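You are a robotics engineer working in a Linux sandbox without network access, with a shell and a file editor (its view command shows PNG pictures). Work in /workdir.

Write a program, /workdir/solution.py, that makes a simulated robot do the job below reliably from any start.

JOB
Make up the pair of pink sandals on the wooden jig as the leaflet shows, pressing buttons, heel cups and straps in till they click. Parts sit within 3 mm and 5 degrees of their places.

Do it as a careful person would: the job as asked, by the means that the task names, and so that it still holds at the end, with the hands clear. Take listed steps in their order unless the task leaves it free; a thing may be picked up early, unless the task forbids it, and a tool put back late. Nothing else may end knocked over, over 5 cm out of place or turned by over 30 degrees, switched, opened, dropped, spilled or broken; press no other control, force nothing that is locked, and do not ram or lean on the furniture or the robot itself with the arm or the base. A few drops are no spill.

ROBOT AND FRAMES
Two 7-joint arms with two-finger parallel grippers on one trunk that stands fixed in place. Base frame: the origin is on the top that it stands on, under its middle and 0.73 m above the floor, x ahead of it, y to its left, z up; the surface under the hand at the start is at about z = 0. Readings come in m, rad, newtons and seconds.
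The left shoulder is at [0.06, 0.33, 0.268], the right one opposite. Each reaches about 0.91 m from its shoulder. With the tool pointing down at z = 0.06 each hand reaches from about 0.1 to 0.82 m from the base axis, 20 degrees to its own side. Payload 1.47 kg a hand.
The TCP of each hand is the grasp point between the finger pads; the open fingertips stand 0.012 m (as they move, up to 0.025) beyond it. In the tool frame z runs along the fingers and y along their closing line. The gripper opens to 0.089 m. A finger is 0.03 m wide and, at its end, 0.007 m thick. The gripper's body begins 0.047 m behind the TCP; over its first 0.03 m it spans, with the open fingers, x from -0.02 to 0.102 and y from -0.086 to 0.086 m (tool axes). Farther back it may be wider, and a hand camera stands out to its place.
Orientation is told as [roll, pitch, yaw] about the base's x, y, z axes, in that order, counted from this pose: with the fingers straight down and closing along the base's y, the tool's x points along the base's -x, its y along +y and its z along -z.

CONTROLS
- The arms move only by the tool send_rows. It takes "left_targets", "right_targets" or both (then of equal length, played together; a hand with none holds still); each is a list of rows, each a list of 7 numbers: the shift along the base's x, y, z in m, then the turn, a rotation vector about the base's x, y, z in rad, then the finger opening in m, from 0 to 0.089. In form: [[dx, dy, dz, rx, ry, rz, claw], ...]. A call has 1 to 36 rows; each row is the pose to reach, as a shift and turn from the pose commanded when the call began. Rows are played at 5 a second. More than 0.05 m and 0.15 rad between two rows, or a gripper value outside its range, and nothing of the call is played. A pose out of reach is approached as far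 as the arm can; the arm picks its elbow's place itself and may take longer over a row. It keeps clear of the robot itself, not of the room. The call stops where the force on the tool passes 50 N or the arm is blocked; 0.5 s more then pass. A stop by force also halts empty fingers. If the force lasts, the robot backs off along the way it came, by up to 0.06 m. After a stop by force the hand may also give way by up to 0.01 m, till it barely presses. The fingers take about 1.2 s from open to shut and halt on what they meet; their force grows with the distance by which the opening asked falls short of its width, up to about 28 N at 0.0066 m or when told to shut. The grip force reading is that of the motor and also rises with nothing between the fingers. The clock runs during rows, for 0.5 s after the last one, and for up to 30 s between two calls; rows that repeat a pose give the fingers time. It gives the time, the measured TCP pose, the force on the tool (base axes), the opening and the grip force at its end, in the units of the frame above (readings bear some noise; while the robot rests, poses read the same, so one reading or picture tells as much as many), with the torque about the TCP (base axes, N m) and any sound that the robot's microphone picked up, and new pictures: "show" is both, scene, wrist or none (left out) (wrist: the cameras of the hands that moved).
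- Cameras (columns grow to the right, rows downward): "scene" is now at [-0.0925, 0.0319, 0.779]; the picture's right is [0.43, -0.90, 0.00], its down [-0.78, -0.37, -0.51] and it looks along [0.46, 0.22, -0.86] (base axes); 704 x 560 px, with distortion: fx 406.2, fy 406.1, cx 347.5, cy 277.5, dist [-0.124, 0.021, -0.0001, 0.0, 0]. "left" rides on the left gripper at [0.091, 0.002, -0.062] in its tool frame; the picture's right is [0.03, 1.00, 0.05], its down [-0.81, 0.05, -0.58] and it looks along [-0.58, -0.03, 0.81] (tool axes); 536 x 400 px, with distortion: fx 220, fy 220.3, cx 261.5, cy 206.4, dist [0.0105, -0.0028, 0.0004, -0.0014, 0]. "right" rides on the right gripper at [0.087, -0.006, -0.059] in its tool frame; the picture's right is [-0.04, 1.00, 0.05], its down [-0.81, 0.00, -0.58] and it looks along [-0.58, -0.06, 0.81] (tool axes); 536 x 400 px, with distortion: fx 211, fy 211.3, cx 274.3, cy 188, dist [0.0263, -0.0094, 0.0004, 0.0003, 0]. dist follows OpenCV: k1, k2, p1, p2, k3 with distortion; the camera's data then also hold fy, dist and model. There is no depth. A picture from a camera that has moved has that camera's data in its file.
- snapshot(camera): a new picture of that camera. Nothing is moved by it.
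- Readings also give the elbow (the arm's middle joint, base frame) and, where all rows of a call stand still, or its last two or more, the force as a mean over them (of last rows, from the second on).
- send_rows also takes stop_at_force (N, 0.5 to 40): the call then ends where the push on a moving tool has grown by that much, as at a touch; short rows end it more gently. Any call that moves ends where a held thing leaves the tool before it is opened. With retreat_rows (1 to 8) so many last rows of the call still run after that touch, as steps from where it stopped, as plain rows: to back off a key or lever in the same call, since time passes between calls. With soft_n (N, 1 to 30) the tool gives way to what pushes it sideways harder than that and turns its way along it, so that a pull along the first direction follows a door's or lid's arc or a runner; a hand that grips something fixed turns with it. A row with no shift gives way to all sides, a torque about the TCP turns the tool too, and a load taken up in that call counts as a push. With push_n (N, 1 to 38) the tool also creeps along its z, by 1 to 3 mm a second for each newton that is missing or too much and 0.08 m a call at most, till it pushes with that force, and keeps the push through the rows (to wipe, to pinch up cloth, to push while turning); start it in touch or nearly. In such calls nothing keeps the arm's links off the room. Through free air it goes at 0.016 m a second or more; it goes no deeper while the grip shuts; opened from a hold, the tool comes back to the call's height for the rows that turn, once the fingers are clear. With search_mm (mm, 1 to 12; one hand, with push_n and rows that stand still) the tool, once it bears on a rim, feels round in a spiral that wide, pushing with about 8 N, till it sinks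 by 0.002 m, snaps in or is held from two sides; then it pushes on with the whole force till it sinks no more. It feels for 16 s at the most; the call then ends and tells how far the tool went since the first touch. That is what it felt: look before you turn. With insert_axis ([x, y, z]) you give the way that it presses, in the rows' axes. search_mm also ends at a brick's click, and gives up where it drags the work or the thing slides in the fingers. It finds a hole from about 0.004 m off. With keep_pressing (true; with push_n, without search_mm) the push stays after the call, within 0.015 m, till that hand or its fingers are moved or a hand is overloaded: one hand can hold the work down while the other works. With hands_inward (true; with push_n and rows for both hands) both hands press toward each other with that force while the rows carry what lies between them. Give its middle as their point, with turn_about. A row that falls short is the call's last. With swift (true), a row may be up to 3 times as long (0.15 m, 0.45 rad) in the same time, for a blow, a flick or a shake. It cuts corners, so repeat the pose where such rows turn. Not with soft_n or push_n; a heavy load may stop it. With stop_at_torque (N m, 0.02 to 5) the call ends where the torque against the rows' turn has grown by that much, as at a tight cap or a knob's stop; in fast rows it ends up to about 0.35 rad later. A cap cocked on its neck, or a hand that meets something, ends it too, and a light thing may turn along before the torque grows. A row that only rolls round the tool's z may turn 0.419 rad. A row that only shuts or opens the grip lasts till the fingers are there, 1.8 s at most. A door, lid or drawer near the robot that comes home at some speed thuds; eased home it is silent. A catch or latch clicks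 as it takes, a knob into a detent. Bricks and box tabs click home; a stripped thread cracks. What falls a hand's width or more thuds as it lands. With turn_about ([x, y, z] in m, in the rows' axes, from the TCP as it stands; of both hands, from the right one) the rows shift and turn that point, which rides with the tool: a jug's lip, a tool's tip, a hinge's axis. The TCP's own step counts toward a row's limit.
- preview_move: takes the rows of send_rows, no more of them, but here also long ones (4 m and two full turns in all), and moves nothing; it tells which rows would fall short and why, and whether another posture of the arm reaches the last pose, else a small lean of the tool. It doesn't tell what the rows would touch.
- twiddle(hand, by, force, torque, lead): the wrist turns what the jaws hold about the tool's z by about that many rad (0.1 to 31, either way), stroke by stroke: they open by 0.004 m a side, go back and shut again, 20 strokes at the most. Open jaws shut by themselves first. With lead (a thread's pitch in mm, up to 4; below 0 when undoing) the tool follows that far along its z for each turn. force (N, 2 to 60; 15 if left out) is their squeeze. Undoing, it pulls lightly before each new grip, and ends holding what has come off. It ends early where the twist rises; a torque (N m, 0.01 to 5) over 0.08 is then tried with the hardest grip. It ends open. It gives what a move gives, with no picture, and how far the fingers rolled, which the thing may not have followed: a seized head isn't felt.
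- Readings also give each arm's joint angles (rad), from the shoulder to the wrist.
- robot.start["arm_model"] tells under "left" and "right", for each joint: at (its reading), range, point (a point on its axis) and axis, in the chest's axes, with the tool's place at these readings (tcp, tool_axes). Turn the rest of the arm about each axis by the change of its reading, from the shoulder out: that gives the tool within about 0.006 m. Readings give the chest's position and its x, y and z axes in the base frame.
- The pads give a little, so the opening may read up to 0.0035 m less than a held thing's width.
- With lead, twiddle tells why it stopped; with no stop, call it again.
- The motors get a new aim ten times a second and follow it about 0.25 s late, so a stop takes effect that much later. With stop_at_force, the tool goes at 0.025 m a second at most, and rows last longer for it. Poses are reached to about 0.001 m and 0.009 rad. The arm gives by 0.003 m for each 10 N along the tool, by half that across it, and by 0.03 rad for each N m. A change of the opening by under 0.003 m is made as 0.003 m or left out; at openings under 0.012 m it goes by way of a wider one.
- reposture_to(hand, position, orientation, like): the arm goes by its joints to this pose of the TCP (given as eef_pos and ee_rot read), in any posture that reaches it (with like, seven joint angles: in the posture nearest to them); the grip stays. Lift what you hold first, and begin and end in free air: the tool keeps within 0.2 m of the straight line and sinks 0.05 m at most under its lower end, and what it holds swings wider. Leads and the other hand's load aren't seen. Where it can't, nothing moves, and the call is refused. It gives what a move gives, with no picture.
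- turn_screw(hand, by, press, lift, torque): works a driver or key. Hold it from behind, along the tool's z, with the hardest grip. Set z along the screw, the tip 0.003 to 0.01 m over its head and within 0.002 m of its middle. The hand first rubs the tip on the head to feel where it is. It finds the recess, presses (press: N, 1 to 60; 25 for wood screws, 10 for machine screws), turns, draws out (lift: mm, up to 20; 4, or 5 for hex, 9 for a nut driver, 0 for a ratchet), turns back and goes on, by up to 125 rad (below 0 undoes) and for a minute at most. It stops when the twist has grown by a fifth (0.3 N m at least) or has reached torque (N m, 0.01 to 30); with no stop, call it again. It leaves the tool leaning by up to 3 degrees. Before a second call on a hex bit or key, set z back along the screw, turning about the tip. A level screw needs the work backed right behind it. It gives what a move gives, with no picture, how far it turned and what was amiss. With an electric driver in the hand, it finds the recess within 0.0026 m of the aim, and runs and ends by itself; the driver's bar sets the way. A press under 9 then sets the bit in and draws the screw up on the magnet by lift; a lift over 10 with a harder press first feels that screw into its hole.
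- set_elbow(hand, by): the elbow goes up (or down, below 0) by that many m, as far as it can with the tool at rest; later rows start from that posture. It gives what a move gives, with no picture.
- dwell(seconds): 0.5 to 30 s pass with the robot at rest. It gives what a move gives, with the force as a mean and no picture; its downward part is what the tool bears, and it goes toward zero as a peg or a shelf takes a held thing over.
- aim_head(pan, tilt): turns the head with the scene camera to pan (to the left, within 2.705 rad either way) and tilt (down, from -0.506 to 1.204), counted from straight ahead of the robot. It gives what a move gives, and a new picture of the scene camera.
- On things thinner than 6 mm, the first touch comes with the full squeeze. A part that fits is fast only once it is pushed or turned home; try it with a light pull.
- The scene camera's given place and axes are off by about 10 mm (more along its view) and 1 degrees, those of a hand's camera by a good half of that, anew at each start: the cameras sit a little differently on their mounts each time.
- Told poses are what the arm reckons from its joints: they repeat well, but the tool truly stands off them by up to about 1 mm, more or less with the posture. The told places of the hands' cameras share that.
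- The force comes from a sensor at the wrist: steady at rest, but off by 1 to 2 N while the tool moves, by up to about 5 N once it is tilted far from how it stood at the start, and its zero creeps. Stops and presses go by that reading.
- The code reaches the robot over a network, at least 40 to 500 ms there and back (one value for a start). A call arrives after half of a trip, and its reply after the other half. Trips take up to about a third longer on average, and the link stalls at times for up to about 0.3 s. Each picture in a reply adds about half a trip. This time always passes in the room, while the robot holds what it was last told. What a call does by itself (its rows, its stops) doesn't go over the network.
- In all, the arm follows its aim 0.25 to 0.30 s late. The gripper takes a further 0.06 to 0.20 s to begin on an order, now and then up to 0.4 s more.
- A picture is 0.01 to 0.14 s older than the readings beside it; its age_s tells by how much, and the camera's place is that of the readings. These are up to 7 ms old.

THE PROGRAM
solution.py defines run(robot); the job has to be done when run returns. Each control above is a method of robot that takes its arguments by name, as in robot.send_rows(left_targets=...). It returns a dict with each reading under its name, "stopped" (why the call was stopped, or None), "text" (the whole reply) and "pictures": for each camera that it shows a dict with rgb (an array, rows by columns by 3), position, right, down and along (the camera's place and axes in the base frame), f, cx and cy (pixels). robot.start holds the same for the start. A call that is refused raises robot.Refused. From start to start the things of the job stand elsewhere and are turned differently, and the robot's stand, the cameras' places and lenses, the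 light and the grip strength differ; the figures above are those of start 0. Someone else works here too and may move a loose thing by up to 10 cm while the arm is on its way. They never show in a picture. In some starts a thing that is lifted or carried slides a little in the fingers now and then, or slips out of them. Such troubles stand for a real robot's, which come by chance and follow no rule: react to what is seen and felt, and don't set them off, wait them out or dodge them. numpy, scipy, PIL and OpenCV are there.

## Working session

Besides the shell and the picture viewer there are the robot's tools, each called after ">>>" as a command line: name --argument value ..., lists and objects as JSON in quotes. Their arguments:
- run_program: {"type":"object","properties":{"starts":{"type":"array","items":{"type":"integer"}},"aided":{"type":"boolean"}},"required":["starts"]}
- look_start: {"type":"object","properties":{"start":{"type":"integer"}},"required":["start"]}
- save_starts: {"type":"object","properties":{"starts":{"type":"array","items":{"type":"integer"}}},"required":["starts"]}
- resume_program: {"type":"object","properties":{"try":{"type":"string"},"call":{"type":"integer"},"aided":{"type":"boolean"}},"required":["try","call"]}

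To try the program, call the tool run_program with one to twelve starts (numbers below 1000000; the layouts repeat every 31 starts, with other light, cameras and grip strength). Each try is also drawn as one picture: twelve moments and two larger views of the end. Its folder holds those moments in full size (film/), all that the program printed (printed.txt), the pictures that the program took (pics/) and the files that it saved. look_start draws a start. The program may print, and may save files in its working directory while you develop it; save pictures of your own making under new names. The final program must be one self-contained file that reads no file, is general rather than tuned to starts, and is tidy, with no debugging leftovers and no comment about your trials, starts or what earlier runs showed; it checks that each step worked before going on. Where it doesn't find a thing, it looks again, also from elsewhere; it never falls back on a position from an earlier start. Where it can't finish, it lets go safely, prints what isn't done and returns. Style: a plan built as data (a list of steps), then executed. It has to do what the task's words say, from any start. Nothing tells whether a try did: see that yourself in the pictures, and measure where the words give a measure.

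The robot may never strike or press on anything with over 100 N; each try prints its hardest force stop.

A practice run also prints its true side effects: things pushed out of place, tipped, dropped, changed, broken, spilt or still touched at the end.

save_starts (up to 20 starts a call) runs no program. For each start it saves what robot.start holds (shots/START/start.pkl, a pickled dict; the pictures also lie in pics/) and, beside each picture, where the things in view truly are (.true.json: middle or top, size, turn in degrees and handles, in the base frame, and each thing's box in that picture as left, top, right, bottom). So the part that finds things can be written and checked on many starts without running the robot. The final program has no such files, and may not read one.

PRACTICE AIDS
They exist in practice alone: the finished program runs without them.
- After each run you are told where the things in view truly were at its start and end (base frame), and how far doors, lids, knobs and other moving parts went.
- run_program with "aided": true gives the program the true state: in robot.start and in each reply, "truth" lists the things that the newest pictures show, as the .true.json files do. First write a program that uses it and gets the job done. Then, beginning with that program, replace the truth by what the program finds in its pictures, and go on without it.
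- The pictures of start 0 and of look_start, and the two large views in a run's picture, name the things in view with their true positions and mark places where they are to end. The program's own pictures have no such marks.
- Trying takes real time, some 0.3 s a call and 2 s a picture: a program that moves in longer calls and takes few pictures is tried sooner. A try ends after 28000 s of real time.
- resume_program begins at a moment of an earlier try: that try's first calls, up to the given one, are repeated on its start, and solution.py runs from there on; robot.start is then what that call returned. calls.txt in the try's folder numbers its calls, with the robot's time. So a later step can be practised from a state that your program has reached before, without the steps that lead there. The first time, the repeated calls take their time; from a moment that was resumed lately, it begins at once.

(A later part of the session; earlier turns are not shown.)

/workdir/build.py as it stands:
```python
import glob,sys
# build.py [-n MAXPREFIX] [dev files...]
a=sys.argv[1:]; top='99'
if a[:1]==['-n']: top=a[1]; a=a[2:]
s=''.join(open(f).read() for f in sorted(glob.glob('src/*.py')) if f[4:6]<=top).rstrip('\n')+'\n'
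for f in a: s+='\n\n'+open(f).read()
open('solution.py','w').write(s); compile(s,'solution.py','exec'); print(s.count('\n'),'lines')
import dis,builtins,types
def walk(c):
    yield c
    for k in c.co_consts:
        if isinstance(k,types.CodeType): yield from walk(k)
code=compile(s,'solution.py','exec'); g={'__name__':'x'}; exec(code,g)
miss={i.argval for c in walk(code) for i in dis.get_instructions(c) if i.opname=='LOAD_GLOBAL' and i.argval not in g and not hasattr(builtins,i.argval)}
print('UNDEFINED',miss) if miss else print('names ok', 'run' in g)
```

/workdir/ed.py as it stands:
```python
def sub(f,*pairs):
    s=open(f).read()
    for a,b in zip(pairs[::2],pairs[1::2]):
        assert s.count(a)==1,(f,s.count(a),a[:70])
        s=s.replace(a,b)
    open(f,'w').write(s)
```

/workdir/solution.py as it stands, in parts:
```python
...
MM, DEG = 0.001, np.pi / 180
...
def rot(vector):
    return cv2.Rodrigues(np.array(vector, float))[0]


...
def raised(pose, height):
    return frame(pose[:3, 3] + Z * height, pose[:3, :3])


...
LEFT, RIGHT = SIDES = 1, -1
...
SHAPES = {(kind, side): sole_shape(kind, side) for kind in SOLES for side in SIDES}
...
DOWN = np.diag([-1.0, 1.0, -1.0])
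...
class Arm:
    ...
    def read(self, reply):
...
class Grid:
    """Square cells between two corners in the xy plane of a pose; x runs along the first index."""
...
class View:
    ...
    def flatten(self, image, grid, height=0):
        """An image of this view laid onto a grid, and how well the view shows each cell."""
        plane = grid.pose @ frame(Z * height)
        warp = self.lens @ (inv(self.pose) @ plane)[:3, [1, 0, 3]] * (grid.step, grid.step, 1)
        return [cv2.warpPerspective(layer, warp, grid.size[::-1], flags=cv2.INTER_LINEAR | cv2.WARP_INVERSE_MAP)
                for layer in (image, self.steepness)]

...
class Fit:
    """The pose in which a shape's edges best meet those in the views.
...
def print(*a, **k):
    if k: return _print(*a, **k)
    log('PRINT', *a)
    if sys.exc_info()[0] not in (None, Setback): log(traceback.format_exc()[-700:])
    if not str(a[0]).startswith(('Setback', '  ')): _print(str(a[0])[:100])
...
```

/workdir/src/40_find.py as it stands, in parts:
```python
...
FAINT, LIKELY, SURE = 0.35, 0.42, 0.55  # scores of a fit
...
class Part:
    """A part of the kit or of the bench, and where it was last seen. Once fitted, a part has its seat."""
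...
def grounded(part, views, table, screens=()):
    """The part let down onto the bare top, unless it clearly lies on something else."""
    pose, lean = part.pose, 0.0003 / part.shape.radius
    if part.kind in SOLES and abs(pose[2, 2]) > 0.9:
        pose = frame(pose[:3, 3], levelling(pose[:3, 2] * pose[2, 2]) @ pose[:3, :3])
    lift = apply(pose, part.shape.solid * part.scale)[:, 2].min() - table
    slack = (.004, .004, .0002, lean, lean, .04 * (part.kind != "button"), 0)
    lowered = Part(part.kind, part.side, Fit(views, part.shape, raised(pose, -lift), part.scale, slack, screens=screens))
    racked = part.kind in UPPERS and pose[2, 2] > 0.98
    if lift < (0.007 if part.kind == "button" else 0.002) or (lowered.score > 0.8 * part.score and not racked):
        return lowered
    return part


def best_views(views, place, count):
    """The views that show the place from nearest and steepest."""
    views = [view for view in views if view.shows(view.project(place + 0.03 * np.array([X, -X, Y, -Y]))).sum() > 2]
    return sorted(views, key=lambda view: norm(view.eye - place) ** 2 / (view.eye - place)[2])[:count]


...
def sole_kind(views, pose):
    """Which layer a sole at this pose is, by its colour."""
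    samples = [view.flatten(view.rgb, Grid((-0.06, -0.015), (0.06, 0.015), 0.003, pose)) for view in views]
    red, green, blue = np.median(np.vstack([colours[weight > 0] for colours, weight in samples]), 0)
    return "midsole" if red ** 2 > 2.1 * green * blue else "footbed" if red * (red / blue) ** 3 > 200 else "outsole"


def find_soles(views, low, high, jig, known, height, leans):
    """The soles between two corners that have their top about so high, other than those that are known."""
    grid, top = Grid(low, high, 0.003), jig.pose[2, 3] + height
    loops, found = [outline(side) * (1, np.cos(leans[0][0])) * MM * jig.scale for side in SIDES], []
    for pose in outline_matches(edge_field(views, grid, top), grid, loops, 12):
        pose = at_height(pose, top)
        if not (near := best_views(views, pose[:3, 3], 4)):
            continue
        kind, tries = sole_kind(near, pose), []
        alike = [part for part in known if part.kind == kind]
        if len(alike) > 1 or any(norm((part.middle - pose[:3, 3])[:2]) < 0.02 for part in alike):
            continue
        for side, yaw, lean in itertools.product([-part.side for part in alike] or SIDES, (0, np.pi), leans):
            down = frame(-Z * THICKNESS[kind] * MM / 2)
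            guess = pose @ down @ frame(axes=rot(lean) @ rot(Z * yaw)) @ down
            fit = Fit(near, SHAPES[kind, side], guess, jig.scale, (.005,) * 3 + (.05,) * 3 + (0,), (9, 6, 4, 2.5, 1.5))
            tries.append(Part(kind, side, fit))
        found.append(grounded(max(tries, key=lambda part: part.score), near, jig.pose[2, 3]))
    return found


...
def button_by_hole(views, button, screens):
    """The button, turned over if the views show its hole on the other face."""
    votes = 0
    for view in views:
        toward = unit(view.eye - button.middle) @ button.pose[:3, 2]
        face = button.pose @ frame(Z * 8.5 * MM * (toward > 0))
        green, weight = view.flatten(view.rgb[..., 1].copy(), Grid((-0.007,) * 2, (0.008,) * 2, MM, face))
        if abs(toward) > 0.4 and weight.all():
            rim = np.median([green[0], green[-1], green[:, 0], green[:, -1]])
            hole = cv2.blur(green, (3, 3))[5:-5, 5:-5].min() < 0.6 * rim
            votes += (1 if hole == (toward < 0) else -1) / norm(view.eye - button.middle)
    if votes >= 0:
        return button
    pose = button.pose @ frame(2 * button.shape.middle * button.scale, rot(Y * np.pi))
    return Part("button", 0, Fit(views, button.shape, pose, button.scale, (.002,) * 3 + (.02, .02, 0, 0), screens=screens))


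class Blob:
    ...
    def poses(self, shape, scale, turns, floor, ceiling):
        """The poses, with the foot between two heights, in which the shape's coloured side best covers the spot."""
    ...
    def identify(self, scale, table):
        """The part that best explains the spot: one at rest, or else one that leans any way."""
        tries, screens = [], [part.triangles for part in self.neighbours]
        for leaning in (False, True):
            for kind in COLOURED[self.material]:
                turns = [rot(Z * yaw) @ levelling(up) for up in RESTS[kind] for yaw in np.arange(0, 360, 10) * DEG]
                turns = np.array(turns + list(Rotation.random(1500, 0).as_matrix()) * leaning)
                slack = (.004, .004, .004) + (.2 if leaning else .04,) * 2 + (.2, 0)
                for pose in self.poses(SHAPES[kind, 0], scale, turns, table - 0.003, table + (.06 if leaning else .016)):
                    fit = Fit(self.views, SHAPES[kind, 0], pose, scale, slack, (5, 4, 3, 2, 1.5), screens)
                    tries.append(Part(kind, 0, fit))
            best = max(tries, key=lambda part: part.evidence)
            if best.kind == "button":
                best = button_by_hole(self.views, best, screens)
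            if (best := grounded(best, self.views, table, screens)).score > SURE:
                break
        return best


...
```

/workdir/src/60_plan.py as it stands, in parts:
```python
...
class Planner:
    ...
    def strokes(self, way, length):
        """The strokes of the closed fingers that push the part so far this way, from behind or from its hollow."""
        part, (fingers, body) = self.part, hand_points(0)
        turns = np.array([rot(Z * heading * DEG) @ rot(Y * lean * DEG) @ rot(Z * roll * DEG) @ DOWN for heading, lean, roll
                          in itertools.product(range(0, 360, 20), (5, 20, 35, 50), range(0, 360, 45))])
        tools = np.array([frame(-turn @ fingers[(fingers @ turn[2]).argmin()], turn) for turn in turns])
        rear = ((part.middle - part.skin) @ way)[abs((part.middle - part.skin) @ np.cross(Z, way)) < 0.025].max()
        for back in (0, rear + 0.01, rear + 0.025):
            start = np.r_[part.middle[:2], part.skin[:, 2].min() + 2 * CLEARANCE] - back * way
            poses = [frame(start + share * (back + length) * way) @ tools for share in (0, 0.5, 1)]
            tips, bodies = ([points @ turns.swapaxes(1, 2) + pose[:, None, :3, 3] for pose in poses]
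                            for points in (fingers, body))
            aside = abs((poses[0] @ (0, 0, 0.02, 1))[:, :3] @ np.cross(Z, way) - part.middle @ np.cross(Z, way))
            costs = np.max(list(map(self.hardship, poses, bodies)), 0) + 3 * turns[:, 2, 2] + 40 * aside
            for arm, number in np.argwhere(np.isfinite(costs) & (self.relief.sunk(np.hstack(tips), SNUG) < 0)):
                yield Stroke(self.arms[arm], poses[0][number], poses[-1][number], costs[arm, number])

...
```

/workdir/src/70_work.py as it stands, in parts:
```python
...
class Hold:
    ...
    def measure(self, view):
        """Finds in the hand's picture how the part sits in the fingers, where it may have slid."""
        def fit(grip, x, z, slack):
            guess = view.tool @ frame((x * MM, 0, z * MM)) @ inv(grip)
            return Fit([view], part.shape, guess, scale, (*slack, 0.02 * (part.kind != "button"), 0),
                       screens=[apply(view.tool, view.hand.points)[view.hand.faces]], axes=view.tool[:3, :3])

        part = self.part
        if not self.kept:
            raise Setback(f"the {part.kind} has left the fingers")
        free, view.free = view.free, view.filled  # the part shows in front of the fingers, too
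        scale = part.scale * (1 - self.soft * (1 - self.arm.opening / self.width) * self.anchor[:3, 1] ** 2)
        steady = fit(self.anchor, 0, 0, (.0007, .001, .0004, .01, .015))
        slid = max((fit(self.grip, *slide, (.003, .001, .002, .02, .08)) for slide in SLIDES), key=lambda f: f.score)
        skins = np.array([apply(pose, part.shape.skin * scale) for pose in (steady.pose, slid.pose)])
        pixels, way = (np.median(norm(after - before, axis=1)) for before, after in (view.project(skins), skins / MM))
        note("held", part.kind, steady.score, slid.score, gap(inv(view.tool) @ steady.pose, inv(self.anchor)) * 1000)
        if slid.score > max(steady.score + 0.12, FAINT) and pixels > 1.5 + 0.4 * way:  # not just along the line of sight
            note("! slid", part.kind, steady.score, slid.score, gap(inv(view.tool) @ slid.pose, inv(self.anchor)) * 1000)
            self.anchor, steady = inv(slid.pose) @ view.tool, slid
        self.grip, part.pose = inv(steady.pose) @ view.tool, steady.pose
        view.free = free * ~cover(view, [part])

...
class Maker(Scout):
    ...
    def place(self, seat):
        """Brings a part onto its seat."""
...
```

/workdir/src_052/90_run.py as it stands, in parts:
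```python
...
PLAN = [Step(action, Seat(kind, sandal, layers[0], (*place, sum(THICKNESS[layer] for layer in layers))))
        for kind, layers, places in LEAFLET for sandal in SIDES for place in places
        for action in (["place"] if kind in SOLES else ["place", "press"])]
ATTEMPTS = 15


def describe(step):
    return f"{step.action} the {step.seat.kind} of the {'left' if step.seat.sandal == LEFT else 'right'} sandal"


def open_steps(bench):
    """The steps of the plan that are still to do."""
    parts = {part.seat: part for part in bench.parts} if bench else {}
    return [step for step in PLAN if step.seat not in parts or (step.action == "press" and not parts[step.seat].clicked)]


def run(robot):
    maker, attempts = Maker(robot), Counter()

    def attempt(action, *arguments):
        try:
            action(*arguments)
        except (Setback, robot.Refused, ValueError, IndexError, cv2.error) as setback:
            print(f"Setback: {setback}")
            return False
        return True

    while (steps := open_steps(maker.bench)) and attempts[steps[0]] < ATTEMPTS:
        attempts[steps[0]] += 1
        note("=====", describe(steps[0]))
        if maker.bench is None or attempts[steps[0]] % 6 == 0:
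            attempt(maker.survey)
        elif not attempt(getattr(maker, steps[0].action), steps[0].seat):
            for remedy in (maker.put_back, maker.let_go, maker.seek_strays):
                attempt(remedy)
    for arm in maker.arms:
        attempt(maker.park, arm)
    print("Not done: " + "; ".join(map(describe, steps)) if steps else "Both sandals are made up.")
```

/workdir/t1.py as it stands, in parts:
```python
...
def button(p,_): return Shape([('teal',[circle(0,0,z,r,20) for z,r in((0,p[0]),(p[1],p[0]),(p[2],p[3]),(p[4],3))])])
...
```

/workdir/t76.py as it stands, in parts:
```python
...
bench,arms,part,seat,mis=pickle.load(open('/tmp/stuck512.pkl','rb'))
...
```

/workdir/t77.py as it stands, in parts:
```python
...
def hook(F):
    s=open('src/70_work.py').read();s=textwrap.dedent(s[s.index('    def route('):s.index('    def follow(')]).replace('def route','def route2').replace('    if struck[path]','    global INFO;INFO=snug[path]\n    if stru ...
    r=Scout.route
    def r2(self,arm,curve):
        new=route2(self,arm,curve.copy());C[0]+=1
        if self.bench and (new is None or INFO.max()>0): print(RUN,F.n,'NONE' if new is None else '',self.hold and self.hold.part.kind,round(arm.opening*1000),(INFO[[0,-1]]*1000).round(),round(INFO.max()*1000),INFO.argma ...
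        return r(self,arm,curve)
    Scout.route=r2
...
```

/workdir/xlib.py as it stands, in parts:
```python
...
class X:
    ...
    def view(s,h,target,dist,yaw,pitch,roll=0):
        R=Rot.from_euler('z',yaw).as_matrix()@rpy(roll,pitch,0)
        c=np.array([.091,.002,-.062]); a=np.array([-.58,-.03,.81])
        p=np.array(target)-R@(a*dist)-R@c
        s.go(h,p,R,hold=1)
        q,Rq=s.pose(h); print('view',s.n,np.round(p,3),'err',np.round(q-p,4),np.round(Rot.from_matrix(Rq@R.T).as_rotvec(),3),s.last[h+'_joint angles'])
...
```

```bash
cd /workdir && cp -r src src_062 && python - <<'E'
from ed import sub
sub('src/40_find.py','''    lowered = Part(part.kind, part.side, Fit(views, part.shape, raised(pose, -lift), part.scale, slack, screens=screens))
''','''    fit = Fit(views, part.shape, raised(pose, -lift), part.scale, slack, screens=screens)
    lowered = Part(part.kind, part.side, fit)
''','''    return Part("button", 0, Fit(views, button.shape, pose, button.scale, (.002,) * 3 + (.02, .02, 0, 0), screens=screens))
''','''    slack = (.002, .002, .002, .02, .02, 0, 0)
    return Part("button", 0, Fit(views, button.shape, pose, button.scale, slack, screens=screens))
''','''                for pose in self.poses(SHAPES[kind, 0], scale, turns, table - 0.003, table + (.06 if leaning else .016)):
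''','''                ceiling = table + (0.06 if leaning else 0.016)
                for pose in self.poses(SHAPES[kind, 0], scale, turns, table - 0.003, ceiling):
''','''    """Which layer a sole at this pose is, by its colour."""
    samples = [view.flatten(view.rgb, Grid((-0.06, -0.015), (0.06, 0.015), 0.003, pose)) for view in views]
    red, green, blue = np.median(np.vstack([colours[weight > 0] for colours, weight in samples]), 0)
''','''    """Which layer a sole at this pose is, by its colour; None if no view shows the place."""
    samples = [view.flatten(view.rgb, Grid((-0.06, -0.015), (0.06, 0.015), 0.003, pose)) for view in views]
    if not any(weight.any() for _, weight in samples):
        return None
    red, green, blue = np.median(np.vstack([colours[weight > 0] for colours, weight in samples]), 0)
''','''        if not (near := best_views(views, pose[:3, 3], 4)):
            continue
        kind, tries = sole_kind(near, pose), []
        alike = [part for part in known if part.kind == kind]
        if len(alike) > 1 or any(''','''        near = best_views(views, pose[:3, 3], 4)
        kind, tries = sole_kind(near, pose), []
        alike = [part for part in known if part.kind == kind]
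        if not kind or len(alike) > 1 or any(''')
sub('src/60_plan.py','''        turns = np.array([rot(Z * heading * DEG) @ rot(Y * lean * DEG) @ rot(Z * roll * DEG) @ DOWN for heading, lean, roll
                          in itertools.product(range(0, 360, 20), (5, 20, 35, 50), range(0, 360, 45))])
''','''        angles = np.array(list(itertools.product(range(0, 360, 20), (5, 20, 35, 50), range(0, 360, 45)))) * DEG
        turns = np.array([rot(Z * heading) @ rot(Y * lean) @ rot(Z * roll) @ DOWN for heading, lean, roll in angles])
''')
sub('src/70_work.py','''        if slid.score > max(steady.score + 0.12, FAINT) and pixels > 1.5 + 0.4 * way:  # not just along the line of sight
''','''        across = pixels > 1.5 + 0.4 * way  # one picture can't tell a slide along its line of sight
        if across and slid.score > max(steady.score + 0.12, FAINT):
''')
sub('src/90_run.py','''    return [step for step in PLAN if step.seat not in parts or (step.action == "press" and not parts[step.seat].clicked)]
''','''    return [step for step in PLAN
            if step.seat not in parts or (step.action == "press" and not parts[step.seat].clicked)]
''','''ATTEMPTS = 15
''','''ATTEMPTS = 15  # for each step
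SURVEY_EVERY = 6  # attempts at one step
''','''% 6 == 0''','''% SURVEY_EVERY == 0''')
sub('build.py','''for f in a: s+=''','''if not a:
    import ast
    drop={k for n in ast.walk(ast.parse(s)) if isinstance(n,ast.Expr) and isinstance(n.value,ast.Call) and getattr(n.value.func,'id','')=='note' for k in range(n.lineno,n.end_lineno+1)}
    s=''.join(l for k,l in enumerate(s.splitlines(True),1) if k not in drop)
for f in a: s+=''')
E
python build.py && awk 'length>120' solution.py | wc -l && python - <<'E'
import ast,re,collections
s=open('/workdir/solution.py').read();t=ast.parse(s)
words=collections.Counter(n.id for n in ast.walk(t) if isinstance(n,ast.Name) and isinstance(n.ctx,ast.Load))+collections.Counter(n.attr for n in ast.walk(t) if isinstance(n,ast.Attribute) and isinstance(n.ctx,ast.Load))
for n in ast.walk(t):
    if isinstance(n,(ast.FunctionDef,ast.ClassDef)) and not words[n.name] and not n.name.startswith('__'): print('unused def',n.name)
    if isinstance(n,ast.Attribute) and isinstance(n.ctx,ast.Store) and not words[n.attr]: print('unused attr',n.attr,n.lineno)
    if isinstance(n,ast.alias) and not words[n.asname or n.name]: print('unused import',n.name)
    if isinstance(n,ast.FunctionDef):
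        L={m.id for m in ast.walk(n) if isinstance(m,ast.Name) and isinstance(m.ctx,ast.Load)}
        for m in ast.walk(n):
            nm=m.id if isinstance(m,ast.Name) and isinstance(m.ctx,ast.Store) else m.arg if isinstance(m,ast.arg) else None
            if nm and nm not in L and nm not in('_','self'): print('unused local',n.name,nm)
for n in t.body:
    if isinstance(n,ast.Assign):
        for m in ast.walk(n):
            if isinstance(m,ast.Name) and isinstance(m.ctx,ast.Store) and not words[m.id]: print('unused global',m.id)
print(re.findall(r'.*(?:note|open\(|truth|pickle).*',s))
E
grep -n "#" solution.py | cut -c1-190
```

```text
2054 lines
names ok True
0
unused def run
unused def press
unused global RIGHT
['        """Opens the fingers, lifts them off and notes where the part was left."""']
23:# ---------------------------------------------------------------- poses (4 x 4 matrices)
89:# ---------------------------------------------------------------- shapes
91:# For each material, the mix of red, green and blue in which it stands out from what lies around it.
158:# The kit at scale 1, in mm, for the left sandal: x runs from the heel to the toe, y to the outer side.
168:LEAFLET_SIZE = 147, 415, 269  # how far it leans back, its width and its height
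250:# Shapes by kind and side; the side is 0 for parts that fit either sandal.
259:PLAY = 5 * MM  # between a part and each finger that is about to close on it
294:# ---------------------------------------------------------------- arms
297:WRIST = 0.247  # from the TCP back to the wrist's knuckle
298:SAG = 0.05  # how far the elbow may sink on the way
299:GIVE = 0.27 * MM  # how far the wrist yields to each newton along the tool
300:JOINT_GIVE = np.array([0.75, 0.8, 1.6, 1.6, 1.6, 1, 0]) * 1e-3  # how far the joints yield to each newton metre
562:# ---------------------------------------------------------------- pictures and calibration
737:# ---------------------------------------------------------------- fitting shapes to pictures
739:SPANS = 7, 4, 2.5, 1.5  # how many pixels around an edge are searched, round by round
808:        strength = np.where(line, ridge, np.maximum(fall, rise))  # a shadow may be darker than what is black
868:# ---------------------------------------------------------------- finding the jig and the parts
870:FAINT, LIKELY, SURE = 0.35, 0.42, 0.55  # scores of a fit
873:# The ways in which each kind of part comes to rest: its own direction that then points up.
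876:# The heights and leans at which soles are looked for: flat on the bench, propped on other things, overturned.
888:        self.score = fit.score * min(1, fit.count / (2 * self.shape.radius / MM))  # a mere glimpse proves little
1153:# ---------------------------------------------------------------- the bench
1202:                if part.skin[:, 2].min() < self.table + 0.016:  # one that seems to float may be a trick of the views
1295:# ---------------------------------------------------------------- choosing grips
1297:# Where a part can be pinched, in mm: the middle between the fingers, their closing line, the width between
1298:# them, the half length and height of the patch that they bear on, and how far aside of it they may be set.
1299:# Only the first pinch of a kind holds it well enough to fit it; the others serve to move or turn it.
1332:TIPS = 0.8 * X, -0.8 * X, 0.95 * Y, -0.95 * Y  # leans from which a sole that is let go falls flat
1374:                front = np.where(abs(out) > width / 2 + 1.2, depth + 1, depth - 55)  # of the fingers, or of the palm
1540:# ---------------------------------------------------------------- getting about and looking
1542:# Places of a hand from which the whole bench is seen: bearing from the arm's stand (degrees), distance
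1543:# from it (m), the hand's turn against that bearing and its lean (degrees).
1548:SQUEEZES = {"outsole": 11 * MM, "footbed": 6 * MM}  # these soles are soft: a harder grip would narrow their holes
1549:# First guesses of how far a part has slid between the fingers, in mm along the tool's x and z.
1589:        free, view.free = view.free, view.filled  # the part shows in front of the fingers, too
1595:        across = pixels > 1.5 + 0.4 * way  # one picture can't tell a slide along its line of sight
1749:# ---------------------------------------------------------------- the work
1751:Seat = namedtuple("Seat", "kind sandal base place")  # the place is in mm, in the frame of the base
1753:# How high over its seat, in mm, each kind of part first meets it.
1755:# The offsets, in mm, at which a part is offered to its seat till it goes in.
1757:# How each snapping part is pressed: the fingers' opening and the spot between their tips, in mm.
2004:# ---------------------------------------------------------------- the plan
2008:# The leaflet, picture by picture: the part, the layers that it goes on, and its places on the left sandal.
2019:ATTEMPTS = 15  # for each step
2020:SURVEY_EVERY = 6  # attempts at one step
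```

```bash
cd /workdir && python - <<'E'
from ed import sub
sub('src/90_run.py','''    return f"{step.action} the {step.seat.kind} of the {'left' if step.seat.sandal == LEFT else 'right'} sandal"
''','''    sandal = {LEFT: "left", RIGHT: "right"}[step.seat.sandal]
    return f"{step.action} the {step.seat.kind} of the {sandal} sandal"
''')
E
python build.py && cp solution.py final_063.py; ls runs/055_start180/film | tr '\n' ' '
```

```text
2055 lines
names ok True
00_0s.png 01_36s.png 02_97s.png 03_137s.png 04_224s.png 05_312s.png 06_439s.png 07_605s.png 08_827s.png 09_973s.png 10_1143s.png 11_1314s.png 
```

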